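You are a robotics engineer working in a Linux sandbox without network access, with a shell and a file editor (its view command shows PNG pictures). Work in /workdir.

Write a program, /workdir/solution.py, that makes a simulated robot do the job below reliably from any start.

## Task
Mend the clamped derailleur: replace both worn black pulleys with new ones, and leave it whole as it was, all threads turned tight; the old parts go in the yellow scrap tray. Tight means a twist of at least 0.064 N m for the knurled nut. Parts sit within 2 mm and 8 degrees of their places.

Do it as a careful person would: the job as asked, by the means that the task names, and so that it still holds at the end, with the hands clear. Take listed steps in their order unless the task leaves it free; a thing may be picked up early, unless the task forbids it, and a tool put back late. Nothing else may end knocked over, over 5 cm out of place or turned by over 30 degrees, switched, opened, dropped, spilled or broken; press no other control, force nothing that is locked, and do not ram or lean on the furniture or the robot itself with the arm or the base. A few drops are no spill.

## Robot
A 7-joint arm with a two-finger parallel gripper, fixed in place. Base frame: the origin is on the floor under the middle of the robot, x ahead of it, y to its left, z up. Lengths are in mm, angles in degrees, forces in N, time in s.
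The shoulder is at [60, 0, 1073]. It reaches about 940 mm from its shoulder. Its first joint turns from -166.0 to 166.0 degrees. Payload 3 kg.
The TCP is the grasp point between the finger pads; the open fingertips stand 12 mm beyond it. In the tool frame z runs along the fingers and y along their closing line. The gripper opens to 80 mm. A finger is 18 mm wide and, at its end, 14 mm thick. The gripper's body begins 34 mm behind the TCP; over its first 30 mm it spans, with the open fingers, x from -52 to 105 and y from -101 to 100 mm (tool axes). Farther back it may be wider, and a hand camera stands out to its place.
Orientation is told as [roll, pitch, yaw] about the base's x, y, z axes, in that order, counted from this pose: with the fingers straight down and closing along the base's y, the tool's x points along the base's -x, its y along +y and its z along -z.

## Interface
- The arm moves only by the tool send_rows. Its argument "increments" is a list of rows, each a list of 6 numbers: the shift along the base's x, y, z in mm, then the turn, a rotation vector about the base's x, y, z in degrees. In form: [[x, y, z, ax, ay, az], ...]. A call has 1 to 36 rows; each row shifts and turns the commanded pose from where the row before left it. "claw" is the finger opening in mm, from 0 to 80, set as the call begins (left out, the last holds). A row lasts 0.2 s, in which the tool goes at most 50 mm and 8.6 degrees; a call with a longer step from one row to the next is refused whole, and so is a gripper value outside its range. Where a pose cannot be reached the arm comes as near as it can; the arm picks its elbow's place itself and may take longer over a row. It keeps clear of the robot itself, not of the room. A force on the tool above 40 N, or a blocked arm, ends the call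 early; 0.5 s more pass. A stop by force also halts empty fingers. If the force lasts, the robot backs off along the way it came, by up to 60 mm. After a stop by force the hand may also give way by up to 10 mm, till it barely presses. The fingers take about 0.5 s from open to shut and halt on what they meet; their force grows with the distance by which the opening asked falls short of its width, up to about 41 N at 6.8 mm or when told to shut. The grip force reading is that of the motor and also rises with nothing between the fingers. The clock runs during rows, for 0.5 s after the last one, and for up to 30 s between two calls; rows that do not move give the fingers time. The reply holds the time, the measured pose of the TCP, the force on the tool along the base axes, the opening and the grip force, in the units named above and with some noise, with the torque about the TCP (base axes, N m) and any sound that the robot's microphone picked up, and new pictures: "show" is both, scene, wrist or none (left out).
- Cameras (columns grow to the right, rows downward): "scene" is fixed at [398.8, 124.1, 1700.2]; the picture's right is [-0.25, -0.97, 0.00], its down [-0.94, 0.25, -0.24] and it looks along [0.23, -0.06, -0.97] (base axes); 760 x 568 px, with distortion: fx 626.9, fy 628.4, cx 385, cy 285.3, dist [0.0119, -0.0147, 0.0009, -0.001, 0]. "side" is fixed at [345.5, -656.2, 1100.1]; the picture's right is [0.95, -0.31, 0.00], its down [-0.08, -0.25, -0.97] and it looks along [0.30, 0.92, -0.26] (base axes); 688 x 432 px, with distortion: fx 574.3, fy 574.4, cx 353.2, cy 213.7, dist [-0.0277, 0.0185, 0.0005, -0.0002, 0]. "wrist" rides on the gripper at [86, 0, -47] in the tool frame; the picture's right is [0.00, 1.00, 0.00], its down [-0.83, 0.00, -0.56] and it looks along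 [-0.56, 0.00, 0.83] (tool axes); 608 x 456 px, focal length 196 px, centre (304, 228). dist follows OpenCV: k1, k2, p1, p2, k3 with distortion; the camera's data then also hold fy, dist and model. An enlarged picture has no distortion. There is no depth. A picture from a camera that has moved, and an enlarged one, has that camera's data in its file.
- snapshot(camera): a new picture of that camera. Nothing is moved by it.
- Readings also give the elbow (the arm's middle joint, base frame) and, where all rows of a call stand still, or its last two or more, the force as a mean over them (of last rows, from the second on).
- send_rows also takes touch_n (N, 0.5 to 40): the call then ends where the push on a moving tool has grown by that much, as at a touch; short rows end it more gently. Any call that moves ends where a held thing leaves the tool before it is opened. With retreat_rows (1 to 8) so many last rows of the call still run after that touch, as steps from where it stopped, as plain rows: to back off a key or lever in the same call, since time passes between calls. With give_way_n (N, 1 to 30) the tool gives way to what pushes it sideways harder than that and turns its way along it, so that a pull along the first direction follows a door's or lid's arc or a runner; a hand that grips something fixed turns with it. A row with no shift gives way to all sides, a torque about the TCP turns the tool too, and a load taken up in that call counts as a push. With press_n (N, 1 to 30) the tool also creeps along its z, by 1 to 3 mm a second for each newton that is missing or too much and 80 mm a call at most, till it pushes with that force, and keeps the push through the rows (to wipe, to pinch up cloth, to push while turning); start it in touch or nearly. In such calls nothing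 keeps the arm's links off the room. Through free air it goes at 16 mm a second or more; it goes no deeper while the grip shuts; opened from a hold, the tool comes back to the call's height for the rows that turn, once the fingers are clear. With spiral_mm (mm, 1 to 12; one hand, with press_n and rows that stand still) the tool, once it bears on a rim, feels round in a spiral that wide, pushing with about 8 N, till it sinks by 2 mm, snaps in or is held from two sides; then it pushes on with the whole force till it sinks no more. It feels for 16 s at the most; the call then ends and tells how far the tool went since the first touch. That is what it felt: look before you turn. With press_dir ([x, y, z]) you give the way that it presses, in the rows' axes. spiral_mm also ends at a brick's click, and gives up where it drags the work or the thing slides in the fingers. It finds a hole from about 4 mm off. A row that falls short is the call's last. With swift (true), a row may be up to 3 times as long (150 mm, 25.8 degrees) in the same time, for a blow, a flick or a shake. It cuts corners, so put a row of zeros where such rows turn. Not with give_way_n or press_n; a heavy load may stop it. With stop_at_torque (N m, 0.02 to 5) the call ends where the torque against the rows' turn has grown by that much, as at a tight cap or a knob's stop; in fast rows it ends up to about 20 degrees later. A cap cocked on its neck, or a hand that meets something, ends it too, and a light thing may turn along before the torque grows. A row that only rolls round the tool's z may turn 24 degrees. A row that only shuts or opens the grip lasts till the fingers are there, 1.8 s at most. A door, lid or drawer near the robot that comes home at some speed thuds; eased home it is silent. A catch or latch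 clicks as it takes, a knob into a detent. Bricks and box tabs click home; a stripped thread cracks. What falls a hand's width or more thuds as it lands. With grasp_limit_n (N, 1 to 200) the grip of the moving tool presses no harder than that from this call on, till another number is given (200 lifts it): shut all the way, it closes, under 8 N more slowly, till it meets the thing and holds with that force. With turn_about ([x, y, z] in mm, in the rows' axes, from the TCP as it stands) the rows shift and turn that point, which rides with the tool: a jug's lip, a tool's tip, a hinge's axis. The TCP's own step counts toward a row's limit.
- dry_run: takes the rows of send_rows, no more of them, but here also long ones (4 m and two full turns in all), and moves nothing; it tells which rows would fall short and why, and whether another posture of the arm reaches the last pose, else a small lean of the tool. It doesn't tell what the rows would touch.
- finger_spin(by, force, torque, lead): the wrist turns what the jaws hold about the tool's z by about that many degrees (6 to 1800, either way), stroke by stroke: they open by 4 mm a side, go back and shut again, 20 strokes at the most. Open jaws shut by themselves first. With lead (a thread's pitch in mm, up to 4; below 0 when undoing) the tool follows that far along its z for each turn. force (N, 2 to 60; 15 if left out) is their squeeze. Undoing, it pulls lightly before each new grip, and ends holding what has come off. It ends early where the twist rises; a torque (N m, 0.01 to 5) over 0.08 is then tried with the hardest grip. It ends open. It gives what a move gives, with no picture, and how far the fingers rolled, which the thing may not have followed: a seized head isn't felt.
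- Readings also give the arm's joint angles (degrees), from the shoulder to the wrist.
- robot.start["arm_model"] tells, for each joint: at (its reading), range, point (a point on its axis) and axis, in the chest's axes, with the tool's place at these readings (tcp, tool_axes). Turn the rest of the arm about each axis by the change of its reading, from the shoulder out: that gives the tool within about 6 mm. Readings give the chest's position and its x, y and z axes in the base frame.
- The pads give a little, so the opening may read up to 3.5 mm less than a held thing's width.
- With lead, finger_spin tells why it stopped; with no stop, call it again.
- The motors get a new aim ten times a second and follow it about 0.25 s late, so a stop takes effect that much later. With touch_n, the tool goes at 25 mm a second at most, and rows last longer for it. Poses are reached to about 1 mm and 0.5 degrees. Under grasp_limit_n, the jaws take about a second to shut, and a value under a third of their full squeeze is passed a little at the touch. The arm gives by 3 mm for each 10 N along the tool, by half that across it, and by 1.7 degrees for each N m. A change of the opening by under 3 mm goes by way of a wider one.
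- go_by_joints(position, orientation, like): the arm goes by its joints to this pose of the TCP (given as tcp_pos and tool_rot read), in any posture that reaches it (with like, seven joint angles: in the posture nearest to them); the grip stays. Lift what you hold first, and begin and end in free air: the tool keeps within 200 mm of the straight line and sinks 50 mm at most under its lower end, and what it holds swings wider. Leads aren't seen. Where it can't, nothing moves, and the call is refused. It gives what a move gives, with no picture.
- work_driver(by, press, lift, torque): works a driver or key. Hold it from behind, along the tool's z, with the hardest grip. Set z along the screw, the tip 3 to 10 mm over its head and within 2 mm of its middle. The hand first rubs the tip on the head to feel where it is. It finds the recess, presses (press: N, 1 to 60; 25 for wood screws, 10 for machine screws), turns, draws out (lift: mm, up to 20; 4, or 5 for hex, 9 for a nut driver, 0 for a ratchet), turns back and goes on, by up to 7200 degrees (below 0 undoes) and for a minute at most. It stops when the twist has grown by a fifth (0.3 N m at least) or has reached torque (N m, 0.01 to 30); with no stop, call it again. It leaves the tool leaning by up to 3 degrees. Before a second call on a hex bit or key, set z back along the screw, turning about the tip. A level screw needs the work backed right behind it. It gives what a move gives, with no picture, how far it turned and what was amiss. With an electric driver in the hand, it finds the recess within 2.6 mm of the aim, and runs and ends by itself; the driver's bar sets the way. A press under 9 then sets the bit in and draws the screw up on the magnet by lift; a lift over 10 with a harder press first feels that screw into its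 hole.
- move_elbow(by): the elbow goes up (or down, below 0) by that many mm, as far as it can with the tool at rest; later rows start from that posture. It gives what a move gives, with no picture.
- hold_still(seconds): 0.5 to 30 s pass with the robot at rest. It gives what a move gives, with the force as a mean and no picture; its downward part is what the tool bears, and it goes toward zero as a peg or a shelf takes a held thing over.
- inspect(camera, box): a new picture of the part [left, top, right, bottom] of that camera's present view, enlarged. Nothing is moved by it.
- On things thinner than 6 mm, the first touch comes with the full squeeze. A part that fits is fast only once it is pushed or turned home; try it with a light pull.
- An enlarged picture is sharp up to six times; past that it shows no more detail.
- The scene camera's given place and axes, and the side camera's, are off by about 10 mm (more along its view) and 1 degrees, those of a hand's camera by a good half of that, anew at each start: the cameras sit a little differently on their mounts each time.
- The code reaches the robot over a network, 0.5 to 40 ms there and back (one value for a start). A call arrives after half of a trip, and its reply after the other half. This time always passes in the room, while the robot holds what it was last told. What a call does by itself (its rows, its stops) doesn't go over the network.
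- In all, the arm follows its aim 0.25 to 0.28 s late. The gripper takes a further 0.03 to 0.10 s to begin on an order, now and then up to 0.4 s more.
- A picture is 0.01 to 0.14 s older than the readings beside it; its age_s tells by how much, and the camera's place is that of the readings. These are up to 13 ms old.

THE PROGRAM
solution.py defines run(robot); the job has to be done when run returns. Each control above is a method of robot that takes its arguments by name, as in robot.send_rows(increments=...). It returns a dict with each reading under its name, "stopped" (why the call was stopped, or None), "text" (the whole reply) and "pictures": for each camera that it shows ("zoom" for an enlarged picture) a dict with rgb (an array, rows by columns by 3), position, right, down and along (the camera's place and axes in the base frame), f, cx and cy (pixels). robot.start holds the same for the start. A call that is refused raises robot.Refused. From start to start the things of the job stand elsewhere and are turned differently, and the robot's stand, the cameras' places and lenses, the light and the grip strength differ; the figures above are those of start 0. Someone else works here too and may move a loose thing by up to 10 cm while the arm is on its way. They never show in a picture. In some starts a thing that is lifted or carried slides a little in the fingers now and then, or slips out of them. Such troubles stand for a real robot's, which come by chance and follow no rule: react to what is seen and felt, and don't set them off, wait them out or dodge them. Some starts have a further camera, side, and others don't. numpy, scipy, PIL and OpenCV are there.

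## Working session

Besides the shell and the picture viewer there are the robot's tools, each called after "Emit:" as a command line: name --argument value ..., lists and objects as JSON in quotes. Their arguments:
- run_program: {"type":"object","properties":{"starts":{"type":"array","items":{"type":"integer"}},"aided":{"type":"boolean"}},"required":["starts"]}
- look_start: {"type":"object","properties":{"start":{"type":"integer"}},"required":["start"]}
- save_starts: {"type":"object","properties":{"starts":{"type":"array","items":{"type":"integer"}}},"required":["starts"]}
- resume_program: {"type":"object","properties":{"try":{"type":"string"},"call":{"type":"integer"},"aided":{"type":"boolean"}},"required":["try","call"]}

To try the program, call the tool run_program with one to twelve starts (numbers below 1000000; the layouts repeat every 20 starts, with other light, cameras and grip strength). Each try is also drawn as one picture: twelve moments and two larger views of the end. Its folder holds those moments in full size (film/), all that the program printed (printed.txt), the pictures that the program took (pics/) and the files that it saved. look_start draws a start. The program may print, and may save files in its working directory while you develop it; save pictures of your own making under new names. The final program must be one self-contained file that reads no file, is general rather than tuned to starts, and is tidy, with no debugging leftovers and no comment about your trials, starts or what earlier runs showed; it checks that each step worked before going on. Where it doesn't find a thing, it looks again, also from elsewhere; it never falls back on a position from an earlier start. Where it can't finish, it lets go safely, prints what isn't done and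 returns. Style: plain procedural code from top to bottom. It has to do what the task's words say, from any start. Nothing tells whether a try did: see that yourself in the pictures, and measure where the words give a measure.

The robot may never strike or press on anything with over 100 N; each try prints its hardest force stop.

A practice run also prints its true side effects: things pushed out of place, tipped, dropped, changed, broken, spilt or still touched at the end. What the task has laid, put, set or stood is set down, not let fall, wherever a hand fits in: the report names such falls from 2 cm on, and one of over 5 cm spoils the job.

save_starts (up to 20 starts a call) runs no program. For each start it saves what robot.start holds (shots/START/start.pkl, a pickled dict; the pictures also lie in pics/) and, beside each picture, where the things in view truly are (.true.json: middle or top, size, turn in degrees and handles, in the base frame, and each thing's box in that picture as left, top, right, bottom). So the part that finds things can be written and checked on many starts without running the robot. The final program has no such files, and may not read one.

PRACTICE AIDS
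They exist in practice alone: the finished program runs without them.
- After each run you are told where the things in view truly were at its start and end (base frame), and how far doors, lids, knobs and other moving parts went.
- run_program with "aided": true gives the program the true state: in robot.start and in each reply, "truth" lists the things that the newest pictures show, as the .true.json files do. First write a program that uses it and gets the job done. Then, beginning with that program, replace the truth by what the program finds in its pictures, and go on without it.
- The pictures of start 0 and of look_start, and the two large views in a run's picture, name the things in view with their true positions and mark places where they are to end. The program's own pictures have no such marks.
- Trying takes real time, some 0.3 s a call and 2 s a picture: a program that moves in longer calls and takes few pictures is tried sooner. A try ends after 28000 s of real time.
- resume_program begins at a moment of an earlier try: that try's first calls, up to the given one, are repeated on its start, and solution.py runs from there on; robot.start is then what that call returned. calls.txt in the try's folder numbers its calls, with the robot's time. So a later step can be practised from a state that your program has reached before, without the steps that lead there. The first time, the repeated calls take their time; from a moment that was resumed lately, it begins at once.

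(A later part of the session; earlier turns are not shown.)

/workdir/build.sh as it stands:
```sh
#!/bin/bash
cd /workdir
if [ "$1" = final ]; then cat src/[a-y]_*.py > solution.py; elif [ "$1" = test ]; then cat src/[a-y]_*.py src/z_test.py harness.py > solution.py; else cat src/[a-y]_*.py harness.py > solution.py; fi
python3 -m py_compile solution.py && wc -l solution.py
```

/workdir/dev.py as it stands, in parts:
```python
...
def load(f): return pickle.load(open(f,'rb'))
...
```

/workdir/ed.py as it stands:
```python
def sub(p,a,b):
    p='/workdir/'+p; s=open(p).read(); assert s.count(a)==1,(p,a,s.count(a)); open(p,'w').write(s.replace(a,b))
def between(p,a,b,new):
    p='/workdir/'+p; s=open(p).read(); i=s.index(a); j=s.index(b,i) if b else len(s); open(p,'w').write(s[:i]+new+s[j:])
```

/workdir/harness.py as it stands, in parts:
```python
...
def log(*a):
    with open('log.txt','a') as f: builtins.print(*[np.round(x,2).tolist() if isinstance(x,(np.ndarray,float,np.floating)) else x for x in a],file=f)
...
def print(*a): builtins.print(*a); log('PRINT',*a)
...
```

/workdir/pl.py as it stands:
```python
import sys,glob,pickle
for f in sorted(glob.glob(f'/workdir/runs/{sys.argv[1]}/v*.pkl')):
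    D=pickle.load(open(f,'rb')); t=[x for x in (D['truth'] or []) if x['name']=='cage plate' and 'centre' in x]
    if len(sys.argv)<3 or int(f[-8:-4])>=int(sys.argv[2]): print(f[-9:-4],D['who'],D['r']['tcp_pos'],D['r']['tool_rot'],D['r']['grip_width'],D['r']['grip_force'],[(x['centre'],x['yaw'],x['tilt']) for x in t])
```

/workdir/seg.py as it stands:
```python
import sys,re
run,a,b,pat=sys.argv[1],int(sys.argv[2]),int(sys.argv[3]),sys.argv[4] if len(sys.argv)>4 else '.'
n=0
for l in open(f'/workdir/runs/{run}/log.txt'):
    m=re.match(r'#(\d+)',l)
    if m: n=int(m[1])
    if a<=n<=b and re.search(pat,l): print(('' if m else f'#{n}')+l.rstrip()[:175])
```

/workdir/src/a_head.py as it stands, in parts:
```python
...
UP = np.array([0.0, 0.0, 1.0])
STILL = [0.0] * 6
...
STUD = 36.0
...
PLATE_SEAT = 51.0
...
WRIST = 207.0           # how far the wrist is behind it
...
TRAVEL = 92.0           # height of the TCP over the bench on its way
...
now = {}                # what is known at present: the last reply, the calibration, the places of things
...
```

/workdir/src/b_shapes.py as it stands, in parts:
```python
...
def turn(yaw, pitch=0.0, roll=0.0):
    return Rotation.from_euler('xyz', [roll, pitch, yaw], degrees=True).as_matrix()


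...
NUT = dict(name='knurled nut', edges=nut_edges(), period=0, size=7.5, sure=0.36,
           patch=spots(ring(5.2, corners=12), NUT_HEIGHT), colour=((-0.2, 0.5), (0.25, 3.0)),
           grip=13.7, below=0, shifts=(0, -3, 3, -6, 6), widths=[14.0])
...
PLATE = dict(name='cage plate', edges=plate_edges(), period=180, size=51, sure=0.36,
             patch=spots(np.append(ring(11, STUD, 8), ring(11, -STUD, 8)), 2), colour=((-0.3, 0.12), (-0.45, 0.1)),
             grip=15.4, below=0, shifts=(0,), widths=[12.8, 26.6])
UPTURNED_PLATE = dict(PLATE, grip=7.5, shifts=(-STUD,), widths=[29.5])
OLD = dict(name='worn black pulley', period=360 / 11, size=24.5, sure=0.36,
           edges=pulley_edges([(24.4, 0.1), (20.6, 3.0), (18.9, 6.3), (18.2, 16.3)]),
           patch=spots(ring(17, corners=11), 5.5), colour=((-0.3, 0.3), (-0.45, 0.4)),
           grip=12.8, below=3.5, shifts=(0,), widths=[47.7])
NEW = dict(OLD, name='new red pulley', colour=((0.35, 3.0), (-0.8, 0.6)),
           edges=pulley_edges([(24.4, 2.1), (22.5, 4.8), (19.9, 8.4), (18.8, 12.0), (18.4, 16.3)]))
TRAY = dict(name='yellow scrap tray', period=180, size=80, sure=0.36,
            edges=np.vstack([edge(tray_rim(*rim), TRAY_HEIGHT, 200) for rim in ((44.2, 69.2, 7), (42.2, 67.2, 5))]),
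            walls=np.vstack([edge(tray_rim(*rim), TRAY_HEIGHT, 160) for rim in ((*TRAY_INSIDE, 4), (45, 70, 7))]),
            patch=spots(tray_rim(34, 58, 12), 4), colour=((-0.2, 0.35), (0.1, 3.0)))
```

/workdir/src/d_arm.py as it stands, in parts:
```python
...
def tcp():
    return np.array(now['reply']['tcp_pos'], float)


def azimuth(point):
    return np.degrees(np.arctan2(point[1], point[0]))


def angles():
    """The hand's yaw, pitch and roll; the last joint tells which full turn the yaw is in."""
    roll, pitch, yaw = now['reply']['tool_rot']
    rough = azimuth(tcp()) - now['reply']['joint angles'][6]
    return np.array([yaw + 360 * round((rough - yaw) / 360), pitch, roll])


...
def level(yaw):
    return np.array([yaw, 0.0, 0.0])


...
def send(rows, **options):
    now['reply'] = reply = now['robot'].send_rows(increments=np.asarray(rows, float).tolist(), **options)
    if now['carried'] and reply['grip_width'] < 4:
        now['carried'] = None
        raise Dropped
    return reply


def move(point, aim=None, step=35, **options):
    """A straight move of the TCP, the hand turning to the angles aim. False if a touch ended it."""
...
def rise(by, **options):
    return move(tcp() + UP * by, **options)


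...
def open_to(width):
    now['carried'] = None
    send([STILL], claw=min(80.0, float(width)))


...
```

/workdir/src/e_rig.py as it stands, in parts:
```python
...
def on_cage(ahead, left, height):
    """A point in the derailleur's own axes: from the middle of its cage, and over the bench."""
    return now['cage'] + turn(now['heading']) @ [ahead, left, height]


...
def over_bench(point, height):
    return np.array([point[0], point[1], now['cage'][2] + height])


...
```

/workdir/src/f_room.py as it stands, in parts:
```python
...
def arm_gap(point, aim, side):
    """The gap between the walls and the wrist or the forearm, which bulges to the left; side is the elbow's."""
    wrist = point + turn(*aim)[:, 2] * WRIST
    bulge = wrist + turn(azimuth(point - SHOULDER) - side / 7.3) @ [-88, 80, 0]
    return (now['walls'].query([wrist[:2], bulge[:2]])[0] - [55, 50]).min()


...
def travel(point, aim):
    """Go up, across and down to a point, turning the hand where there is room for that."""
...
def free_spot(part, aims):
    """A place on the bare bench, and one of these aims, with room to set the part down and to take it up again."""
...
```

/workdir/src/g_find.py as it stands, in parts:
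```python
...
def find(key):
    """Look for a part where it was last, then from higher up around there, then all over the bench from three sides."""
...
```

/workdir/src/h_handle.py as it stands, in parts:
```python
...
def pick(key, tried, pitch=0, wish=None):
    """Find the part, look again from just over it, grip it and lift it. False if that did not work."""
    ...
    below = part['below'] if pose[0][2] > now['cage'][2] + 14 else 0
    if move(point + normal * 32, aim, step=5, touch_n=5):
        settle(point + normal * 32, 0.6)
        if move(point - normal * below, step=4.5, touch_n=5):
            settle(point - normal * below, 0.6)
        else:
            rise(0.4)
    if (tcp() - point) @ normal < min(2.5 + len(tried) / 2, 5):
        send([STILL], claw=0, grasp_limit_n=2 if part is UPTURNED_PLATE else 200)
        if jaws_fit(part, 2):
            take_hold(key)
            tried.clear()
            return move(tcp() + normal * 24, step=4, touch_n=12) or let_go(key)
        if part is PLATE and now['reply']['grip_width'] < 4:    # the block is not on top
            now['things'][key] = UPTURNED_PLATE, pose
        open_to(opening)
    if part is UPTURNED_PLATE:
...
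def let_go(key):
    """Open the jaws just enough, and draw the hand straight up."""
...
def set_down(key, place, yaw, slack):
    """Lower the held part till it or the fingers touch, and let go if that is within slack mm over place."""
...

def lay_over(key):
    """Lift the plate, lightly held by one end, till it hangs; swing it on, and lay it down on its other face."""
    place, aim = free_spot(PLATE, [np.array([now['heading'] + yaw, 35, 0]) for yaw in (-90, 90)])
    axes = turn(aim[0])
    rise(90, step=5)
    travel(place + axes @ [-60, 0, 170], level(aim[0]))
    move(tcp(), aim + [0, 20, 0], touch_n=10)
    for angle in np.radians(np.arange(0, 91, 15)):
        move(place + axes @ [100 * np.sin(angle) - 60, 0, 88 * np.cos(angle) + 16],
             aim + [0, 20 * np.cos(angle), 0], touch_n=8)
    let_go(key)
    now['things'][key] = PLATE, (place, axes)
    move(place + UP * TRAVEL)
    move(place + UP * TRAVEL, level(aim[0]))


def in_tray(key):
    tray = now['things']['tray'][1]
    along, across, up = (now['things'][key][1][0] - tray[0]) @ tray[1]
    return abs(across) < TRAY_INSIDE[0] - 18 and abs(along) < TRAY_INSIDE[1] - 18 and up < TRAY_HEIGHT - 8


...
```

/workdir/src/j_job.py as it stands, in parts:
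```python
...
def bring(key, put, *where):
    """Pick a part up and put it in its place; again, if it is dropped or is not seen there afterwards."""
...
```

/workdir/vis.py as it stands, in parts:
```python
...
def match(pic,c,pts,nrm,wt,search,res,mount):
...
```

Emit:
resume_program --try "028_start0" --call 215 --aided true

```text
start 0: the program ran to its end; ended at 788 s after 361 calls; force stops 0; side effects: none; picture: runs/035_start0/film.png
truly, at the start (base frame, mm): cage plate middle [668.0, 95.0, 795.0], turned -90.0 degrees; new red pulley middle [536.0, -18.0, 762.0], turned -89.0 degrees; new red pulley middle [537.0, -94.0, 762.0], turned -89.0 degrees; knurled nut middle [668.0, 131.0, 798.0], turned -90.0 degrees; knurled nut middle [668.0, 59.0, 798.0], turned -90.0 degrees; worn black pulley middle [668.0, 131.0, 787.0], turned -90.0 degrees; worn black pulley middle [668.0, 59.0, 787.0], turned -90.0 degrees; yellow scrap tray top [639.0, 225.0, 747.0], turned -5.0 degrees; yellow scrap tray middle [639.0, 226.0, 756.0], turned -5.0 degrees
truly, at the end (base frame, mm): cage plate middle [668.0, 95.0, 795.0], turned -90.0 degrees; new red pulley middle [536.0, -18.0, 762.0], turned -89.0 degrees; new red pulley middle [537.0, -94.0, 762.0], turned -89.0 degrees; knurled nut middle [516.0, 93.0, 745.0], turned -124.0 degrees; knurled nut middle [499.0, 47.0, 745.0], turned -123.0 degrees; worn black pulley middle [668.0, 131.0, 787.0], turned -90.0 degrees; worn black pulley middle [668.0, 59.0, 787.0], turned -90.0 degrees; yellow scrap tray top [639.0, 225.0, 747.0], turned -5.0 degrees; yellow scrap tray middle [639.0, 226.0, 756.0], turned -5.0 degrees; peg board middle [586.0, -55.0, 751.0], turned -89.0 degrees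; leaflet middle [946.0, 48.0, 873.0], turned -91.0 degrees; shiny twenty-five-tooth sprocket middle [705.0, -190.0, 799.0], turned -90.0 degrees; shiny twenty-two-tooth sprocket middle [753.0, -190.0, 793.0], turned -90.0 degrees; shiny eighteen-tooth sprocket middle [656.0, -190.0, 785.0], turned -90.0 degrees; shiny thirty-two-tooth sprocket middle [801.0, -190.0, 813.0], turned -90.0 degrees; slotted block middle [703.0, -190.0, 751.0], turned -90.0 degrees
dropped
```

```bash
cd /workdir && python3 pl.py 035_start0 | cut -c1-150 | grep -v measure_grip | awk '{print $1,$2,$(NF-4),$(NF-3),$(NF-2),$(NF-1),$NF}' | uniq -f2; grep -E "lay_over|PRINT|pick [0-9]" runs/035_start0/log.txt | cut -c1-150 | grep -vE "lay_over/move" 
```

```text
v0003 find/look_closely/look [([454.0, 118.0, 744.0], -90.0, 0)]
v0033 find/look_closely/look [([508.0, 69.0, 754.0], -110.0, 0)]
v0072 find/look_closely/look [([454.0, 194.0, 744.0], -89.0, 0)]
v0116 find/look_closely/look [([454.0, 119.0, 744.0], -90.0, 0)]
v0144 find/look_closely/look [([508.0, 69.0, 754.0], -110.0, 0)]
v0175 find/look_closely/look [([462.0, 77.0, 744.0], -80.0, 0)]
v0221 find/look_closely/look [([454.0, 119.0, 744.0], -90.0, 0)]
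v0249 find/look_closely/look [([508.0, 70.0, 754.0], -110.0, 0)]
v0286 find/look_closely/look [([453.0, 193.0, 744.0], -87.0, 0)]
v0325 find/look_closely/look [([453.0, 119.0, 744.0], -90.0, 0)]
v0358 find/look_closely/look [([668.0, 95.0, 795.0], -90.0, 0)]
#14 pick 343.5 454.4 118.2 755.6 r 0.1 0.3 89.1 F -0.01 -0.04 -0.17 Mz 0.02 w 12.4 g 41.0 j2 24/-57 | 0.0 0.0 0.0
#51 pick 382.9 495.7 34.6 757.6 r -0.2 0.1 69.8 F 0.04 0.03 -0.01 Mz -0.03 w 29.7 g 4.4 j2 25/-50 | 0.0 0.0 0.0
#53 lay_over/rise/move 392.6 496.7 33.5 870.1 r 0.0 -0.2 70.1 F -0.9 0.7 0.2 Mz 0.01 w 29.7 g 4.6 j2 4/-12 | 0.0 0.0 90.0
#55 lay_over/travel/move 395.1 452.8 58.9 909.0 r 0.2 -0.1 89.9 F -1.0 -0.8 -0.2 Mz 0.0 w 29.7 g 4.7 j2 -10/31 | -43.12 24.13 -1.68
#64 lay_over/let_go/open_to 413.0 454.2 161.8 756.0 r 0.0 35.3 89.8 F 0.08 0.03 -0.57 Mz -0.05 w 36.7 g 0.0 j2 41/-107 hardest press of base, trunk or
#99 bring/pick 457.2 454.2 194.3 755.3 r 0.0 0.1 90.6 F -0.1 0.12 -0.16 Mz -0.02 w 12.5 g 40.9 j2 27/-79 hardest press of base, trunk or arm so far: 4
#127 pick 489.7 454.3 119.1 755.8 r 0.0 -0.2 89.9 F 0.2 -0.06 0.11 Mz 0.01 w 12.6 g 41.5 j2 25/-73 hardest press of base, trunk or arm so far: 46 N | 
#158 pick 523.4 495.4 34.8 757.9 r 0.1 0.0 70.1 F 0.06 0.0 -0.01 Mz 0.01 w 29.8 g 4.1 j2 26/-64 hardest press of base, trunk or arm so far: 46 N | 0.0
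#160 lay_over/rise/move 533.3 495.1 34.7 871.3 r -0.5 0.0 70.2 F 0.3 0.7 -0.5 Mz -0.01 w 29.8 g 4.7 j2 4/-18 hardest press of base, trunk or arm so fa
#162 lay_over/travel/move 535.7 454.5 58.2 910.5 r -0.1 -0.4 89.8 F 0.1 0.1 -0.4 Mz 0.0 w 29.8 g 4.7 j2 -11/45 hardest press of base, trunk or arm so 
PRINT dropped
#204 bring/pick 592.3 462.3 77.2 756.6 r 0.0 -0.3 99.4 F -0.33 -0.09 -0.09 Mz 0.02 w 12.4 g 41.3 j2 28/-108 hardest press of base, trunk or arm so far
#234 pick 626.0 453.8 120.2 755.7 r 0.0 0.4 89.3 F -0.1 0.23 -0.16 Mz 0.01 w 13.1 g 41.0 j2 27/-100 hardest press of base, trunk or arm so far: 46 N |
#266 pick 659.8 496.0 35.9 758.2 r 0.0 0.0 69.9 F 0.1 -0.15 -0.15 Mz -0.01 w 29.7 g 4.5 j2 28/-88 hardest press of base, trunk or arm so far: 46 N | 0
#268 lay_over/rise/move 669.8 495.8 35.7 871.2 r 0.0 0.1 69.9 F -0.5 -0.3 -2.0 Mz -0.01 w 29.7 g 5.0 j2 6/-31 hardest press of base, trunk or arm so f
#270 lay_over/travel/move 672.2 454.3 58.4 910.5 r -0.2 -0.2 89.8 F -0.8 -0.2 0.0 Mz 0.0 w 29.7 g 4.6 j2 -13/58 hardest press of base, trunk or arm so
#279 lay_over/let_go/open_to 690.7 454.6 161.7 755.3 r -0.2 34.7 89.8 F -0.01 -0.12 0.01 Mz 0.04 w 35.9 g 0.0 j2 -41/190 hardest press of base, trunk 
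#306 bring/pick 727.0 453.1 193.9 756.0 r 0.1 0.0 93.2 F 0.22 -0.06 -0.04 Mz -0.01 w 12.6 g 40.8 j2 -31/121 hardest press of base, trunk or arm so far
#341 bring/pick 764.0 453.6 119.0 756.0 r 0.0 0.1 89.8 F 0.02 -0.36 -0.03 Mz -0.01 w 12.8 g 41.3 j2 -30/124 hardest press of base, trunk or arm so far
```

```bash
cd /workdir && python3 seg.py 035_start0 55 66 . | cut -c1-175;  python3 seg.py 035_start0 162 170 . | cut -c1-150; awk '$1>=55 && $1<=63' runs/035_start0/arm.txt
```

```text
#55 lay_over/travel/move 395.1 452.8 58.9 909.0 r 0.2 -0.1 89.9 F -1.0 -0.8 -0.2 Mz 0.0 w 29.7 g 4.7 j2 -10/31 | -43.12 24.13 -1.68
#56 lay_over/move 397.0 453.7 58.2 909.3 r -0.2 54.9 89.9 F -0.2 0.2 0.0 Mz 0.01 w 29.7 g 4.5 j2 14/-15 | 0.0 0.0 0.0
#57 lay_over/move 400.1 452.7 60.3 843.4 r 0.0 54.8 90.0 F 0.7 -0.4 -0.6 Mz -0.01 w 29.7 g 4.9 j2 26/-39 | 0.18 1.13 -64.98
#58 lay_over/move 401.7 454.2 84.2 842.8 r 0.0 54.8 90.1 F 0.2 0.0 -0.8 Mz -0.01 w 29.7 g 4.4 j2 29/-49 | 1.22 24.92 -2.08
#59 lay_over/move 403.3 453.9 109.2 831.7 r 0.5 52.3 90.1 F 0.1 0.1 -0.8 Mz 0.03 w 29.7 g 4.8 j2 32/-59 | -0.24 25.13 -10.27
#60 lay_over/move 405.7 454.5 111.1 820.4 r -0.2 49.4 89.3 F 1.0 -0.5 -0.3 Mz 0.04 w 29.7 g 4.7 j2 32/-65 the wrist leant on something, up to 44 N hardest press of base, trunk
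#61 lay_over/move 407.7 454.3 130.7 804.7 r -0.1 46.5 89.1 F -0.4 1.7 0.0 Mz -0.04 w 29.7 g 4.4 j2 35/-77 the wrist leant on something, up to 45 N hardest press of base, trunk
#62 lay_over/move 410.2 456.3 144.2 785.6 r -0.2 41.9 88.6 F 0.2 -0.1 -0.3 Mz 0.02 w 29.7 g 4.7 j2 38/-88 the wrist leant on something, up to 47 N hardest press of base, trunk
#63 lay_over/move 412.0 454.2 161.8 755.9 r 0.0 35.3 89.8 F 0.1 -0.7 0.5 Mz 0.02 w 29.7 g 4.1 j2 41/-107 the wrist leant on something, up to 14 N hardest press of base, trunk 
#64 lay_over/let_go/open_to 413.0 454.2 161.8 756.0 r 0.0 35.3 89.8 F 0.08 0.03 -0.57 Mz -0.05 w 36.7 g 0.0 j2 41/-107 hardest press of base, trunk or arm so far: 46 N | 0.0 0
#65 let_go/rise/move 414.9 454.5 161.3 786.9 r -0.3 34.8 90.1 F -0.1 -0.6 0.8 Mz 0.01 w 36.7 g 0.0 j2 36/-102 hardest press of base, trunk or arm so far: 46 N | 0.0 0.0 30.0
#66 lay_over/move 415.8 454.3 120.1 831.7 r 0.3 34.9 89.9 F -0.1 -0.1 -0.2 Mz -0.02 w 36.7 g 0.0 j2 26/-79 hardest press of base, trunk or arm so far: 46 N | -0.53 -41.97 45.4
#162 lay_over/travel/move 535.7 454.5 58.2 910.5 r -0.1 -0.4 89.8 F 0.1 0.1 -0.4 Mz 0.0 w 29.8 g 4.7 j2 -11/45 hardest press of base, trunk or arm so 
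#163 lay_over/move 537.7 455.5 58.5 911.9 r -0.5 55.1 89.3 F 0.0 -0.1 0.1 Mz -0.05 w 29.8 g 4.6 j2 19/-44 hardest press of base, trunk or arm so far: 
#164 lay_over/move 540.9 453.2 60.6 844.0 r 0.5 55.1 90.5 F 0.4 -0.6 -1.7 Mz -0.04 w 29.8 g 4.7 j2 32/-70 hardest press of base, trunk or arm so far: 
#165 lay_over/move 542.4 453.4 85.2 841.9 r 0.0 54.2 90.1 F 0.8 -0.1 0.4 Mz -0.03 w 29.8 g 4.5 j2 34/-72 hardest press of base, trunk or arm so far: 4
#166 lay_over/move 544.0 453.4 108.7 832.7 r 0.1 52.4 89.5 F 0.2 0.0 0.5 Mz 0.0 w 29.8 g 5.3 j2 36/-86 hardest press of base, trunk or arm so far: 46 
#167 lay_over/move 545.3 454.3 115.8 827.5 r 0.2 51.3 90.1 F -0.1 0.5 0.1 Mz -0.01 w 29.7 g 3.2 j2 38/-90 hardest press of base, trunk or arm so far: 
#168 lay_over/move 547.6 453.2 112.4 816.8 r 0.1 49.0 89.7 F -0.4 -0.5 0.2 Mz 0.01 w 9.8 g 0.0 j2 38/-97 the wrist leant on something, up to 50 N hard
#169 lay_over/move 550.2 454.2 143.5 786.3 r 0.2 42.3 89.7 F 0.5 -0.8 -0.1 Mz 0.02 w 0.0 g 25.8 j2 42/-118 the wrist leant on something, up to 40 N ha
#169PRINT dropped
#170 open_to 551.1 454.2 143.5 786.3 r 0.2 42.3 89.7 F 0.17 -0.08 -0.03 Mz -0.01 w 30.1 g 0.0 j2 42/-118 the wrist leant on something, up to 14 N hard
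55 452.8 58.9 909.0 0.2 -0.1 89.9 90.9 35.9 1397.8 -21.3 -9.6 31.3 156.0 9.6 32.8 -88.3
56 453.7 58.2 909.3 -0.2 54.9 89.9 194.0 4.9 1371.5 -26.2 13.5 54.3 139.6 -56.4 80.9 -23.9
57 452.7 60.3 843.4 0.0 54.8 90.0 262.0 -8.7 1329.9 -20.3 26.5 47.5 137.2 -64.6 82.1 -14.8
58 454.2 84.2 842.8 0.0 54.8 90.1 272.6 -4.9 1319.2 -18.5 29.3 48.8 134.5 -63.7 85.1 -13.6
59 453.9 109.2 831.7 0.5 52.3 90.1 279.2 -0.8 1312.2 -16.4 32.0 48.8 132.2 -62.5 84.5 -12.4
60 454.5 111.1 820.4 -0.2 49.4 89.3 284.2 -4.6 1311.0 -17.1 32.5 48.3 132.8 -63.2 81.0 -11.7
61 454.3 130.7 804.7 -0.1 46.5 89.1 296.8 -2.6 1299.5 -15.4 35.3 47.6 131.0 -63.2 79.2 -10.2
62 456.3 144.2 785.6 -0.2 41.9 88.6 306.9 -3.6 1287.2 -15.5 37.6 46.9 130.3 -64.3 74.9 -9.0
63 454.2 161.8 755.9 0.0 35.3 89.8 318.9 -9.9 1273.3 -15.9 40.9 45.8 130.5 -67.5 67.9 -7.7
```

```bash
cd /workdir && cat > src/z_test.py <<'E'
import pickle
def run(robot):
    now.clear(); now.update(pickle.load(open('/workdir/runs/028_start0/state.pkl','rb')))
    now.update(robot=robot, reply=robot.start, carried=None); now['aim']=angles()
    now['things']={k:([s for s in (NUT,PLATE,OLD,NEW,TRAY) if s['name']==p['name']][0],q) for k,(p,q) in now['things'].items()}
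    a,b=now['things']['left nut'][1][0],now['things']['right nut'][1][0]
    assert pick('plate',[])
    set_down('plate',over_bench((a+b)/2,10),azimuth(a-b),5)
    find('plate')
    now['things']['plate']=UPTURNED_PLATE,now['things']['plate'][1]
    assert pick('plate',[])
    snap=lambda: robot.snapshot(camera='wrist')
    snap(); rise(90,step=5); snap()
    place=np.array([440,60,740.]); aim=np.array([-90.,35,0]); axes=turn(-90)
    travel(place + axes @ [-60, 0, 170], level(aim[0])); snap()
    send([STILL]*3,grasp_limit_n=1); snap()
    move(tcp(),aim); snap()
    for angle in np.radians(np.arange(0, 91, 15)):
        move(place + axes @ [100 * np.sin(angle) - 60, 0, 88 * np.cos(angle) + 16], aim, touch_n=8); snap()
    let_go('plate'); snap()
E
./build.sh test
```

```text
1309 solution.py
```

Emit:
resume_program --try "028_start0" --call 215 --aided true

```text
start 0: the program ran to its end; ended at 410 s after 77 calls; force stops 0; side effects: none; picture: runs/036_start0/film.png
truly, at the start (base frame, mm): cage plate middle [668.0, 95.0, 795.0], turned -90.0 degrees; new red pulley middle [536.0, -18.0, 762.0], turned -89.0 degrees; new red pulley middle [537.0, -94.0, 762.0], turned -89.0 degrees; knurled nut middle [668.0, 131.0, 798.0], turned -90.0 degrees; knurled nut middle [668.0, 59.0, 798.0], turned -90.0 degrees; worn black pulley middle [668.0, 131.0, 787.0], turned -90.0 degrees; worn black pulley middle [668.0, 59.0, 787.0], turned -90.0 degrees; yellow scrap tray top [639.0, 225.0, 747.0], turned -5.0 degrees; yellow scrap tray middle [639.0, 226.0, 756.0], turned -5.0 degrees
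truly, at the end (base frame, mm): cage plate middle [440.0, -12.0, 744.0], turned 87.0 degrees; new red pulley middle [536.0, -18.0, 762.0], turned -89.0 degrees; new red pulley middle [537.0, -94.0, 762.0], turned -89.0 degrees; knurled nut middle [516.0, 93.0, 745.0], turned -124.0 degrees; knurled nut middle [499.0, 47.0, 745.0], turned -123.0 degrees; worn black pulley middle [668.0, 131.0, 787.0], turned -90.0 degrees; worn black pulley middle [668.0, 59.0, 787.0], turned -90.0 degrees; yellow scrap tray top [639.0, 225.0, 747.0], turned -5.0 degrees; peg board middle [586.0, -55.0, 751.0], turned -89.0 degrees; shiny fourteen-tooth sprocket middle [608.0, -190.0, 777.0], turned -90.0 degrees; yellow scrap tray middle [639.0, 226.0, 756.0], turned -5.0 degrees; shiny eighteen-tooth sprocket middle [656.0, -190.0, 785.0], turned -90.0 degrees; shiny twenty-five-tooth sprocket middle [705.0, -190.0, 799.0], turned -90.0 degrees; slotted block middle [703.0, -190.0, 751.0], turned -90.0 degrees; sprocket spacer middle [607.0, -312.0, 767.0], turned -90.0 degrees; shiny twenty-two-tooth sprocket middle [753.0, -190.0, 793.0], turned -90.0 degrees
```

```bash
cd /workdir && python3 pl.py 036_start0 36 | cut -c1-150; grep -c leant runs/036_start0/log.txt
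```

```text
v0036 find/look_closely/look [507.9, 69.7, 852.9] [0.0, 0.1, 70.2] 19.9 0.0 [([508.0, 69.0, 754.0], -110.0, 0)]
v0041 pick/look [496.8, 36.2, 795.4] [0.1, 0.1, 70.2] 44.0 0.0 [([508.0, 69.0, 754.0], -110.0, 0)]
v0051 <lambda> [494.8, 35.5, 780.2] [0.1, 0.1, 70.3] 29.8 5.1 [([508.0, 69.0, 766.0], -111.0, 17)]
v0053 <lambda> [494.4, 35.9, 871.1] [0.1, 0.1, 69.7] 29.8 4.4 [([508.0, 69.0, 855.0], -112.0, 20)]
v0056 <lambda> [440.9, 118.7, 909.6] [-0.1, -0.5, -89.8] 29.8 5.2 [([440.0, 84.0, 892.0], 88.0, 23)]
v0058 <lambda> [440.9, 118.8, 909.5] [-0.1, -0.4, -89.7] 29.8 4.8 [([440.0, 87.0, 886.0], 88.0, 34)]
v0060 <lambda> [441.2, 119.5, 909.6] [-0.3, 35.1, -90.3] 29.8 3.6 [([440.0, 108.0, 871.0], 83.0, 71)]
v0062 <lambda> [438.7, 120.0, 845.2] [0.3, 34.8, -89.9] 29.8 3.8 [([437.0, 109.0, 807.0], 85.0, 71)]
v0064 <lambda> [441.0, 93.5, 841.0] [-0.4, 35.0, -90.4] 29.8 3.8 [([439.0, 82.0, 803.0], 83.0, 71)]
v0066 <lambda> [440.2, 69.7, 833.4] [0.2, 35.2, -89.9] 29.8 3.9 [([439.0, 59.0, 794.0], 84.0, 71)]
v0068 <lambda> [439.3, 49.6, 817.4] [-0.1, 34.8, -90.0] 29.8 3.8 [([438.0, 30.0, 784.0], 86.0, 55)]
v0070 <lambda> [439.8, 33.8, 800.1] [0.2, 35.3, -89.8] 29.8 4.0 [([438.0, 7.0, 775.0], 88.0, 38)]
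v0072 <lambda> [440.0, 23.0, 777.5] [-0.1, 34.8, -90.0] 29.8 4.0 [([439.0, -8.0, 762.0], 88.0, 21)]
v0074 <lambda> [441.2, 20.6, 755.9] [-0.1, 34.8, -90.0] 29.8 3.8 [([440.0, -13.0, 750.0], 87.0, 6)]
v0077 <lambda> [440.6, 20.5, 785.5] [-0.1, 34.8, -90.1] 36.8 0.0 [([440.0, -12.0, 744.0], 87.0, 0)]
0
```

```bash
cd /workdir && cat > e1.py <<'E'
from ed import *
between('src/h_handle.py','def lay_over','def in_tray','''def lay_over(key):
    """Lay the plate, lightly held by one end, on its other face.

    Its weight swings it down in the jaws while the hand leans back; leaning forward then takes it past the vertical.
    """
    aim = max((np.array([now['heading'] + yaw, 42, 0]) for yaw in (-90, 90)),
              key=lambda aim: arm_gap(on_cage(-130, 0, 0), aim, -100))
    place, axes = free_spot(PLATE, [aim])[0], turn(aim[0])
    travel(on_cage(-100, 0, 170) + axes @ [70, 0, 0], level(aim[0]))
    move(tcp(), [aim[0], -50, 0], touch_n=10)
    send([STILL] * 3)
    for ahead, up in ((-20, 170), (-20, 100), (STUD, 16)):
        move(place + axes @ [ahead, 0, up], aim, touch_n=8)
    let_go(key)
    now['things'][key] = PLATE, (place, axes)
    move(place + UP * TRAVEL)
    move(place + UP * TRAVEL, level(aim[0]))


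''')
sub('src/h_handle.py','grasp_limit_n=2 if','grasp_limit_n=1 if')
sub('src/f_room.py','''    wrist = point + turn(*aim)[:, 2] * WRIST
    bulge''','''    wrist = point + turn(*aim)[:, 2] * (WRIST + 45)
    bulge''')
E
python3 e1.py; cat > src/z_test.py <<'E'
import pickle
def run(robot):
    now.clear(); now.update(pickle.load(open('/workdir/runs/028_start0/state.pkl','rb')))
    now.update(robot=robot, reply=robot.start, carried=None); now['aim']=angles()
    now['things']={k:([s for s in (NUT,PLATE,OLD,NEW,TRAY) if s['name']==p['name']][0],q) for k,(p,q) in now['things'].items()}
    a,b=now['things']['left nut'][1][0],now['things']['right nut'][1][0]
    for k in range(3):
        assert pick('plate',[])
        set_down('plate',over_bench((a+b)/2,10),azimuth(a-b),5)
        find('plate')
        now['things']['plate']=UPTURNED_PLATE,now['things']['plate'][1]
        try:
            assert pick('plate',[])
            lay_over('plate')
        except Dropped:
            print('dropped'); open_to(30); now['things']['plate']=PLATE,now['things']['plate'][1]
        bring('plate',park)
    bring('plate', mount, 0, PLATE_SEAT)
E
./build.sh test
```

```text
1310 solution.py
```

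Emit:
resume_program --try "028_start0" --call 215 --aided true

```text
start 0: the program crashed; ended at 732 s after 283 calls; force stops 1, the hardest at 40 N; side effects: none; picture: runs/037_start0/film.png
truly, at the start (base frame, mm): cage plate middle [668.0, 95.0, 795.0], turned -90.0 degrees; new red pulley middle [536.0, -18.0, 762.0], turned -89.0 degrees; new red pulley middle [537.0, -94.0, 762.0], turned -89.0 degrees; knurled nut middle [668.0, 131.0, 798.0], turned -90.0 degrees; knurled nut middle [668.0, 59.0, 798.0], turned -90.0 degrees; worn black pulley middle [668.0, 131.0, 787.0], turned -90.0 degrees; worn black pulley middle [668.0, 59.0, 787.0], turned -90.0 degrees; yellow scrap tray top [639.0, 225.0, 747.0], turned -5.0 degrees; yellow scrap tray middle [639.0, 226.0, 756.0], turned -5.0 degrees
truly, at the end (base frame, mm): cage plate middle [458.0, 254.0, 744.0], turned 104.0 degrees; new red pulley middle [536.0, -18.0, 762.0], turned -89.0 degrees; new red pulley middle [537.0, -94.0, 762.0], turned -89.0 degrees; knurled nut middle [516.0, 93.0, 745.0], turned -124.0 degrees; knurled nut middle [499.0, 47.0, 745.0], turned -123.0 degrees; worn black pulley middle [668.0, 131.0, 787.0], turned -90.0 degrees; worn black pulley middle [668.0, 59.0, 787.0], turned -90.0 degrees; yellow scrap tray top [639.0, 225.0, 747.0], turned -5.0 degrees; yellow scrap tray middle [639.0, 226.0, 756.0], turned -5.0 degrees; peg board middle [586.0, -55.0, 751.0], turned -89.0 degrees
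Traceback (most recent call last):
  File "solution.py", line 1309, in run
    try: _run(_Spy(robot))
         ~~~~^^^^^^^^^^^^^
  File "solution.py", line 1251, in run
    bring('plate',park)
    ~~~~~^^^^^^^^^^^^^^
  File "solution.py", line 1151, in bring
    if now['carried'] or pick(key, tried):
                         ~~~~^^^^^^^^^^^^
  File "solution.py", line 815, in pick
    travel(pose[0] + offset + normal * 38, aim)
    ~~~~~~^^^^^^^^^^^^^^^^^^^^^^^^^^^^^^^^^^^^^
  File "solution.py", line 652, in travel
    raise Failed('the way of the hand was blocked')
<run_path>.Failed: the way of the hand was blocked
```

```bash
cd /workdir && R=037_start0; python3 pl.py $R | cut -c1-150 | grep -v measure_grip | awk '{print $1,$2,$(NF-4),$(NF-3),$(NF-2),$(NF-1),$NF}' | uniq -f2; grep -cE "leant" runs/$R/log.txt; grep -E "lay_over|PRINT" runs/$R/log.txt | sed -n 10,22p | cut -c1-150
```

```text
v0003 find/look_closely/look [([454.0, 118.0, 744.0], -90.0, 0)]
v0028 find/look_closely/look [([507.0, 71.0, 754.0], -110.0, 0)]
v0057 find/look_closely/look 0.3, -88.6] 36.6 0.1 []
v0062 bring/pick/look 0.0, -87.2] 26.8 0.0 []
v0070 find/look_closely/look 0.0, -87.6] 26.8 0.0 []
v0075 bring/pick/look 0.1, -87.6] 18.6 0.1 []
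v0085 find/look_closely/look -0.2, -87.2] 18.6 0.2 []
v0090 bring/pick/look 0.0, 2.4] 40.8 0.0 []
v0107 find/look_closely/look -0.1, 2.9] 40.1 0.0 []
v0112 bring/pick/look 0.3, 92.8] 43.8 0.0 []
v0136 find/look_closely/look [([464.0, 184.0, 744.0], -95.0, 0)]
v0164 find/look_closely/look [([454.0, 120.0, 744.0], -90.0, 0)]
v0193 find/look_closely/look [([508.0, 70.0, 754.0], -110.0, 0)]
v0225 find/look_closely/look [([463.0, 187.0, 744.0], -93.0, 180)]
v0272 find/look_closely/look [([458.0, 254.0, 744.0], 104.0, 180)]
8
#123 lay_over/travel/move 489.9 569.0 24.0 910.5 r 0.2 0.2 -89.8 F 0.1 0.0 0.2 Mz -0.04 w 29.7 g 3.7 j2 20/93 | 106.86 -126.57 -0.28
#124 bring/lay_over/move 492.8 569.9 25.6 910.9 r 0.7 -44.9 -90.8 F 0.0 0.2 0.4 Mz 0.03 w 29.7 g 3.7 j2 49/244 the upper arm leant on something, up to
#125 bring/lay_over 493.9 569.9 25.5 910.8 r 0.7 -44.8 -90.8 F -0.01 -0.04 -0.09 Mz 0.0 w 29.5 g 3.7 j2 49/244 | 0.0 0.0 0.0
#126 bring/lay_over/move 502.7 462.2 202.7 909.9 r 0.1 41.7 -90.1 F -0.7 0.7 -0.9 Mz 0.0 w 29.8 g 3.8 j2 1/-9 | -106.89 176.83 -0.48
#127 bring/lay_over/move 506.0 463.7 202.6 841.1 r -0.2 42.2 -90.3 F -0.6 0.5 -0.1 Mz -0.03 w 29.5 g 3.3 j2 24/87 | 0.81 -0.37 -69.58
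#128 bring/lay_over/move 510.6 461.2 145.1 755.1 r 0.2 42.2 -89.9 F 0.0 0.4 0.0 Mz 0.03 w 29.4 g 2.8 j2 41/122 | -0.78 -56.27 -84.78
#129 lay_over/let_go/open_to 511.6 461.9 145.0 755.2 r 0.2 42.2 -89.9 F 0.08 0.04 -0.08 Mz 0.03 w 36.8 g 0.0 j2 41/123 | 0.0 0.0 0.0
#131 bring/lay_over/move 513.9 462.1 181.5 832.7 r -0.4 42.1 -90.5 F 0.0 -0.7 -0.7 Mz -0.06 w 36.8 g 0.1 j2 26/93 | 0.37 36.33 46.92
#132 bring/lay_over/move 515.6 464.0 183.1 832.9 r 0.1 0.0 -89.8 F -1.2 0.7 -0.2 Mz -0.03 w 36.8 g 0.1 j2 38/194 | 0.87 0.83 -0.38
#212 lay_over/travel/move 612.4 566.8 26.8 911.3 r -0.2 0.1 -89.5 F 0.1 -0.1 -1.0 Mz -0.03 w 29.8 g 3.4 j2 28/141 | 72.56 -10.57 -0.98
#213 lay_over/move 614.6 567.2 26.5 911.1 r 0.0 -33.2 -90.3 F -0.1 -0.7 0.4 Mz 0.0 w 29.8 g 3.7 j2 52/254 the upper arm leant on something, up to 44 N
#214 lay_over 615.8 567.2 26.8 910.9 r 0.0 -33.1 -90.3 F -0.03 -0.02 -0.31 Mz -0.02 w 29.8 g 3.5 j2 52/251 the upper arm leant on something, up to 11 
#215 lay_over/move 624.7 462.2 201.9 910.0 r 0.2 41.9 -90.0 F -0.4 -0.6 -0.5 Mz -0.01 w 29.8 g 3.5 j2 -1/-19 | -104.19 175.53 -0.58
```

```bash
cd /workdir && cat > t38.py <<'E'
import glob,re,pickle,numpy as np
for d in sorted(glob.glob('runs/02[456]_*')):
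    L=open(d+'/log.txt').read().split('\n'); S=pickle.load(open(d+'/state.pkl','rb'))
    A={int(l.split()[0]):np.array(l.split()[1:],float) for l in open(d+'/arm.txt')}
    cur=[]
    for l in L:
        m=re.match(r'#(\d+) (\S*tip/\S*) ',l)
        if m: cur.append(A[int(m[1])])
        if l.startswith('    tip'):
            c=np.array(cur); cur=[]; h=np.radians(S['heading']); n=np.array([-np.sin(h),np.cos(h)])
            print(d[5:],'yaw-heading %.0f'%(float(l.split()[1])-S['heading']),'yaw-az %.0f'%(float(l.split()[1])-np.degrees(np.arctan2(c[-1,1],c[-1,0]))),'elbow left max %.0f'%((c[:,6:8]-S['cage'][:2])@n).max(),'j6 min %.0f'%c[:,14].min(),'r %.0f'%np.hypot(c[-1,0]-60,c[-1,1]), 'spot',(np.array([[np.cos(h),np.sin(h)],n])@(c[-1,:2]-S['cage'][:2])).round())
E
python3 t38.py; grep -l leant runs/0*/log.txt
```

```text
024_start21 yaw-heading 90 yaw-az 68 elbow left max -66 j6 min 22 r 449 spot [-152.   -4.]
024_start21 yaw-heading 90 yaw-az 68 elbow left max -68 j6 min 22 r 451 spot [-150.   -3.]
024_start21 yaw-heading 90 yaw-az 68 elbow left max -68 j6 min 21 r 450 spot [-151.   -3.]
024_start21 yaw-heading 90 yaw-az 68 elbow left max -67 j6 min 22 r 449 spot [-152.   -3.]
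024_start22 yaw-heading -90 yaw-az -102 elbow left max -9 j6 min 16 r 355 spot [-214.  -57.]
024_start22 yaw-heading -90 yaw-az -103 elbow left max -8 j6 min 16 r 355 spot [-214.  -57.]
024_start22 yaw-heading -90 yaw-az -102 elbow left max 71 j6 min 35 r 356 spot [-213.  -58.]
024_start22 yaw-heading -90 yaw-az -102 elbow left max 42 j6 min 30 r 356 spot [-213.  -58.]
024_start25 yaw-heading -90 yaw-az -111 elbow left max -58 j6 min 28 r 497 spot [-150.   -3.]
024_start25 yaw-heading -90 yaw-az -110 elbow left max -63 j6 min 28 r 497 spot [-150.   -3.]
024_start25 yaw-heading -90 yaw-az -111 elbow left max -65 j6 min 27 r 496 spot [-151.   -2.]
024_start33 yaw-heading 90 yaw-az 58 elbow left max -170 j6 min 30 r 500 spot [-152.   -3.]
024_start33 yaw-heading 90 yaw-az 58 elbow left max -143 j6 min 28 r 501 spot [-151.   -2.]
024_start33 yaw-heading 90 yaw-az 58 elbow left max -95 j6 min 25 r 502 spot [-150.   -2.]
024_start33 yaw-heading 90 yaw-az 58 elbow left max -94 j6 min 26 r 501 spot [-151.   -3.]
025_start41 yaw-heading 90 yaw-az 74 elbow left max -98 j6 min 20 r 431 spot [-150.  -57.]
025_start41 yaw-heading 90 yaw-az 73 elbow left max -97 j6 min 20 r 430 spot [-151.  -57.]
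025_start50 yaw-heading 90 yaw-az 62 elbow left max -86 j6 min 24 r 474 spot [-150.   -3.]
025_start50 yaw-heading 90 yaw-az 62 elbow left max -87 j6 min 24 r 474 spot [-151.   -2.]
026_start10 yaw-heading 45 yaw-az 12 elbow left max -112 j6 min 23 r 465 spot [-186.   34.]
026_start11 yaw-heading 45 yaw-az 14 elbow left max -98 j6 min 26 r 517 spot [-179.   42.]
026_start2 yaw-heading -90 yaw-az -102 elbow left max -125 j6 min 16 r 355 spot [-214.  -58.]
026_start7 yaw-heading -90 yaw-az -111 elbow left max 1 j6 min 33 r 427 spot [-168.  -21.]
026_start7 yaw-heading -90 yaw-az -111 elbow left max -9 j6 min 30 r 426 spot [-169.  -22.]
runs/007_start4/log.txt
runs/017_start15/log.txt
runs/017_start3/log.txt
runs/019_start4/log.txt
runs/034_start0/log.txt
runs/035_start0/log.txt
runs/037_start0/log.txt
```

```bash
cd /workdir && cat > e1.py <<'E'
from ed import *
between('src/h_handle.py',"    aim = max((np.array([now['heading'] + yaw, 42",'def in_tray','''    place, aim = free_spot(PLATE, [np.array([now['heading'] + yaw, 42, 0]) for yaw in (0, -45, 45)])
    high, axes = on_cage(-60, 0, 170), turn(aim[0])
    travel(high, level(azimuth(high)))
    move(high, now['aim'] - [0, 50, 0], touch_n=10)
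    move(high, level(now['aim'][0]))
    travel(place + axes @ [-55, 0, 170], level(aim[0]))
    for back, up in ((55, 170), (55, 100), (0, 16)):
        move(place + axes @ [-back, 0, up], aim, touch_n=8)
    let_go(key)
    now['things'][key] = PLATE, (place - axes[:, 0] * STUD, axes)
    move(place + UP * TRAVEL)
    move(place + UP * TRAVEL, level(aim[0]))


''')
E
python3 e1.py; ./build.sh test
```

```text
1310 solution.py
```

Emit:
resume_program --try "028_start0" --call 215 --aided true

```text
start 0: the program crashed; ended at 469 s after 95 calls; force stops 0; side effects: mech plate is still touched; picture: runs/038_start0/film.png
truly, at the start (base frame, mm): cage plate middle [668.0, 95.0, 795.0], turned -90.0 degrees; new red pulley middle [536.0, -18.0, 762.0], turned -89.0 degrees; new red pulley middle [537.0, -94.0, 762.0], turned -89.0 degrees; knurled nut middle [668.0, 131.0, 798.0], turned -90.0 degrees; knurled nut middle [668.0, 59.0, 798.0], turned -90.0 degrees; worn black pulley middle [668.0, 131.0, 787.0], turned -90.0 degrees; worn black pulley middle [668.0, 59.0, 787.0], turned -90.0 degrees; yellow scrap tray top [639.0, 225.0, 747.0], turned -5.0 degrees; yellow scrap tray middle [639.0, 226.0, 756.0], turned -5.0 degrees
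truly, at the end (base frame, mm): cage plate middle [424.0, 203.0, 868.0], turned 128.0 degrees; new red pulley middle [536.0, -18.0, 762.0], turned -89.0 degrees; new red pulley middle [537.0, -94.0, 762.0], turned -89.0 degrees; knurled nut middle [516.0, 93.0, 745.0], turned -124.0 degrees; knurled nut middle [499.0, 47.0, 745.0], turned -123.0 degrees; worn black pulley middle [668.0, 131.0, 787.0], turned -90.0 degrees; worn black pulley middle [668.0, 59.0, 787.0], turned -90.0 degrees; yellow scrap tray top [639.0, 225.0, 747.0], turned -5.0 degrees; yellow scrap tray middle [639.0, 226.0, 756.0], turned -5.0 degrees; peg board middle [586.0, -55.0, 751.0], turned -89.0 degrees
Traceback (most recent call last):
  File "solution.py", line 1309, in run
    try: _run(_Spy(robot))
         ~~~~^^^^^^^^^^^^^
  File "solution.py", line 1251, in run
    bring('plate',park)
    ~~~~~^^^^^^^^^^^^^^
  File "solution.py", line 1155, in bring
    lay_over(key)
    ~~~~~~~~^^^^^
  File "solution.py", line 955, in lay_over
    travel(place + axes @ [-55, 0, 170], level(aim[0]))
    ~~~~~~^^^^^^^^^^^^^^^^^^^^^^^^^^^^^^^^^^^^^^^^^^^^^
  File "solution.py", line 652, in travel
    raise Failed('the way of the hand was blocked')
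<run_path>.Failed: the way of the hand was blocked
```

```bash
cd /workdir && R=038_start0; python3 pl.py $R | cut -c1-150 | grep -v measure_grip | awk '{print $1,$2,$(NF-4),$(NF-3),$(NF-2),$(NF-1),$NF}' | uniq -f2; grep -cE "leant" runs/$R/log.txt; grep -E "lay_over|PRINT" runs/$R/log.txt | sed -n 12,24p | cut -c1-150
```

```text
v0003 find/look_closely/look [([454.0, 118.0, 744.0], -90.0, 0)]
v0029 find/look_closely/look [([509.0, 71.0, 754.0], -110.0, 0)]
v0063 find/look_closely/look [([425.0, 202.0, 744.0], -44.0, 180)]
1
#93 bring/lay_over/move 464.3 609.7 94.4 910.6 r 0.0 -50.1 8.6 F -0.6 -0.8 -0.3 Mz -0.01 w 29.9 g 3.7 j2 -39/200 | 0.37 0.66 -0.18
#94 bring/lay_over/move 466.2 607.4 95.0 910.0 r 0.1 0.0 8.7 F -0.4 -0.3 0.2 Mz 0.01 w 29.9 g 3.5 j2 -37/164 | -1.73 0.96 -0.28
#95 lay_over/travel/move 469.1 422.6 205.2 910.8 r 0.6 -0.3 -43.4 F 0.4 0.7 0.4 Mz -0.04 w 29.9 g 3.8 j2 -44/222 the forearm leant on something, up to
```

```bash
cd /workdir && python3 seg.py 038_start0 40 95 'lay_over|free_spot|travel' | cut -c1-150
```

```text
#44    free_spot [453.97, 173.33, 740.32] [-45.09, 42.0, 0.0]
#45 travel/rise/move 385.8 495.3 37.2 910.5 r 0.0 0.0 70.3 F -0.1 0.9 0.0 Mz 0.02 w 29.7 g 3.7 j2 -3/7 | 0.0 0.0 127.52
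#46 lay_over/travel/move 388.2 609.3 95.0 909.6 r 0.1 -0.2 9.0 F 0.1 -0.7 0.1 Mz -0.05 w 29.7 g 4.1 j2 17/-43 | 112.67 58.16 -0.18
#47 lay_over/move 392.2 607.6 96.6 911.0 r 0.5 -49.7 8.3 F 0.2 -0.5 0.0 Mz -0.04 w 29.7 g 3.7 j2 62/-280 | -1.33 0.36 0.72
#48 lay_over/move 394.1 608.6 93.9 910.3 r -0.3 0.0 9.0 F -0.8 0.1 -0.1 Mz 0.01 w 29.7 g 3.9 j2 57/-237 | 0.37 -1.24 -0.68
#49 travel/mind_elbow/swing_elbow 395.5 608.0 94.5 910.2 r -0.3 -0.1 9.1 F 0.0 0.7 -0.2 Mz 0.0 w 29.7 g 3.3 j2 43/-187 |
#50 travel/mind_elbow/swing_elbow 396.5 607.4 94.6 910.3 r -0.2 0.0 9.1 F 0.2 -0.7 -0.3 Mz 0.0 w 29.7 g 3.3 j2 33/-141 |
#51 travel/mind_elbow/swing_elbow 397.6 607.7 94.2 910.3 r 0.0 0.2 9.2 F -0.2 0.1 0.2 Mz 0.05 w 29.7 g 3.2 j2 23/-91 |
#52 lay_over/travel/move 400.4 412.8 210.7 910.8 r -0.1 0.0 -45.2 F 1.0 -0.6 -1.4 Mz 0.02 w 29.7 g 3.0 j2 -13/69 | -192.56 118.09 0.02
#53 lay_over/move 402.1 416.4 214.4 908.9 r 0.0 41.7 -45.0 F 0.1 0.0 0.5 Mz 0.04 w 29.7 g 3.5 j2 8/-58 | 2.34 1.59 -0.48
#54 lay_over/move 405.4 415.4 212.9 840.6 r -0.2 41.7 -45.1 F 0.0 -1.9 -1.0 Mz -0.01 w 29.7 g 3.4 j2 22/-120 | -1.26 -2.11 -68.58
#55 lay_over/move 410.0 453.5 173.0 757.8 r 0.1 42.4 -45.4 F 0.3 0.7 -0.1 Mz 0.02 w 29.7 g 4.1 j2 37/-153 | 38.57 -39.57 -84.28
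#56 lay_over/let_go/open_to 410.9 453.4 173.1 757.9 r 0.1 42.4 -45.3 F -0.31 -0.07 0.21 Mz 0.0 w 36.9 g 0.0 j2 37/-154 | 0.0 0.0 0.0
#58 lay_over/move 413.0 453.3 173.2 831.4 r -0.1 41.5 -45.0 F -0.4 -1.4 0.4 Mz -0.01 w 36.9 g 0.1 j2 25/-120 | -0.13 0.03 44.12
#59 lay_over/move 414.6 454.4 172.2 832.0 r 0.2 0.4 -45.5 F -0.4 -0.1 1.0 Mz -0.05 w 36.9 g 0.0 j2 10/-29 | 0.67 0.13 0.92
#60 travel/rise/move 415.3 454.2 172.4 842.5 r 0.0 -0.3 -44.9 F -0.2 0.0 -0.8 Mz 0.01 w 36.9 g 0.0 j2 8/-21 | 0.0 0.0 10.32
#61 hover/travel/move 416.4 428.7 199.2 842.1 r -0.2 0.1 -44.9 F 0.8 0.1 -0.4 Mz -0.06 w 36.9 g 0.0 j2 7/-25 | -25.64 26.43 -0.18
#65 pick/travel/move 420.3 424.6 201.8 832.4 r 0.1 -0.3 -44.4 F -0.7 -1.0 0.2 Mz 0.02 w 26.7 g 0.0 j2 9/-28 | -4.09 2.62 -9.78
#66 pick/travel/move 421.2 425.9 202.1 798.5 r -0.2 0.2 -43.9 F 0.3 0.7 0.0 Mz 0.01 w 26.7 g 0.1 j2 16/-42 | 0.31 -0.08 -33.53
#76 travel/rise/move 431.1 424.5 201.9 847.2 r 0.0 -0.2 -44.0 F 0.4 -0.6 0.3 Mz 0.0 w 27.2 g 0.1 j2 6/-21 | 0.0 0.0 48.53
#77 hover/travel/move 432.0 424.6 201.7 848.2 r -0.2 0.2 -44.5 F 0.5 0.1 0.0 Mz -0.02 w 27.2 g 0.1 j2 6/-19 | 0.27 -0.02 0.83
#81 pick/travel/move 439.9 451.6 175.5 832.7 r 0.1 0.2 136.4 F 0.1 -0.2 0.3 Mz -0.03 w 44.1 g 0.0 j2 17/-85 | 25.83 -25.42 -15.98
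#82 pick/travel/move 440.9 450.1 177.0 792.1 r -0.1 -0.4 135.8 F -0.6 -0.5 -0.4 Mz 0.04 w 44.1 g 0.0 j2 24/-107 | -0.67 0.88 -41.41
#90    free_spot [453.97, 173.33, 740.32] [-45.09, 42.0, 0.0]
#91 travel/rise/move 458.5 449.4 178.2 910.5 r 0.3 0.2 136.0 F 0.1 0.0 0.0 Mz 0.01 w 29.9 g 3.6 j2 -11/57 | 0.0 0.0 133.62
#92 lay_over/travel/move 462.4 607.6 94.7 910.5 r 0.0 0.2 9.0 F 0.1 -0.3 -0.3 Mz -0.01 w 29.9 g 3.3 j2 -38/169 | 158.57 -82.84 -0.18
#93 bring/lay_over/move 464.3 609.7 94.4 910.6 r 0.0 -50.1 8.6 F -0.6 -0.8 -0.3 Mz -0.01 w 29.9 g 3.7 j2 -39/200 | 0.37 0.66 -0.18
#94 bring/lay_over/move 466.2 607.4 95.0 910.0 r 0.1 0.0 8.7 F -0.4 -0.3 0.2 Mz 0.01 w 29.9 g 3.5 j2 -37/164 | -1.73 0.96 -0.28
#95 lay_over/travel/move 469.1 422.6 205.2 910.8 r 0.6 -0.3 -43.4 F 0.4 0.7 0.4 Mz -0.04 w 29.9 g 3.8 j2 -44/222 the forearm leant on something, up to
```

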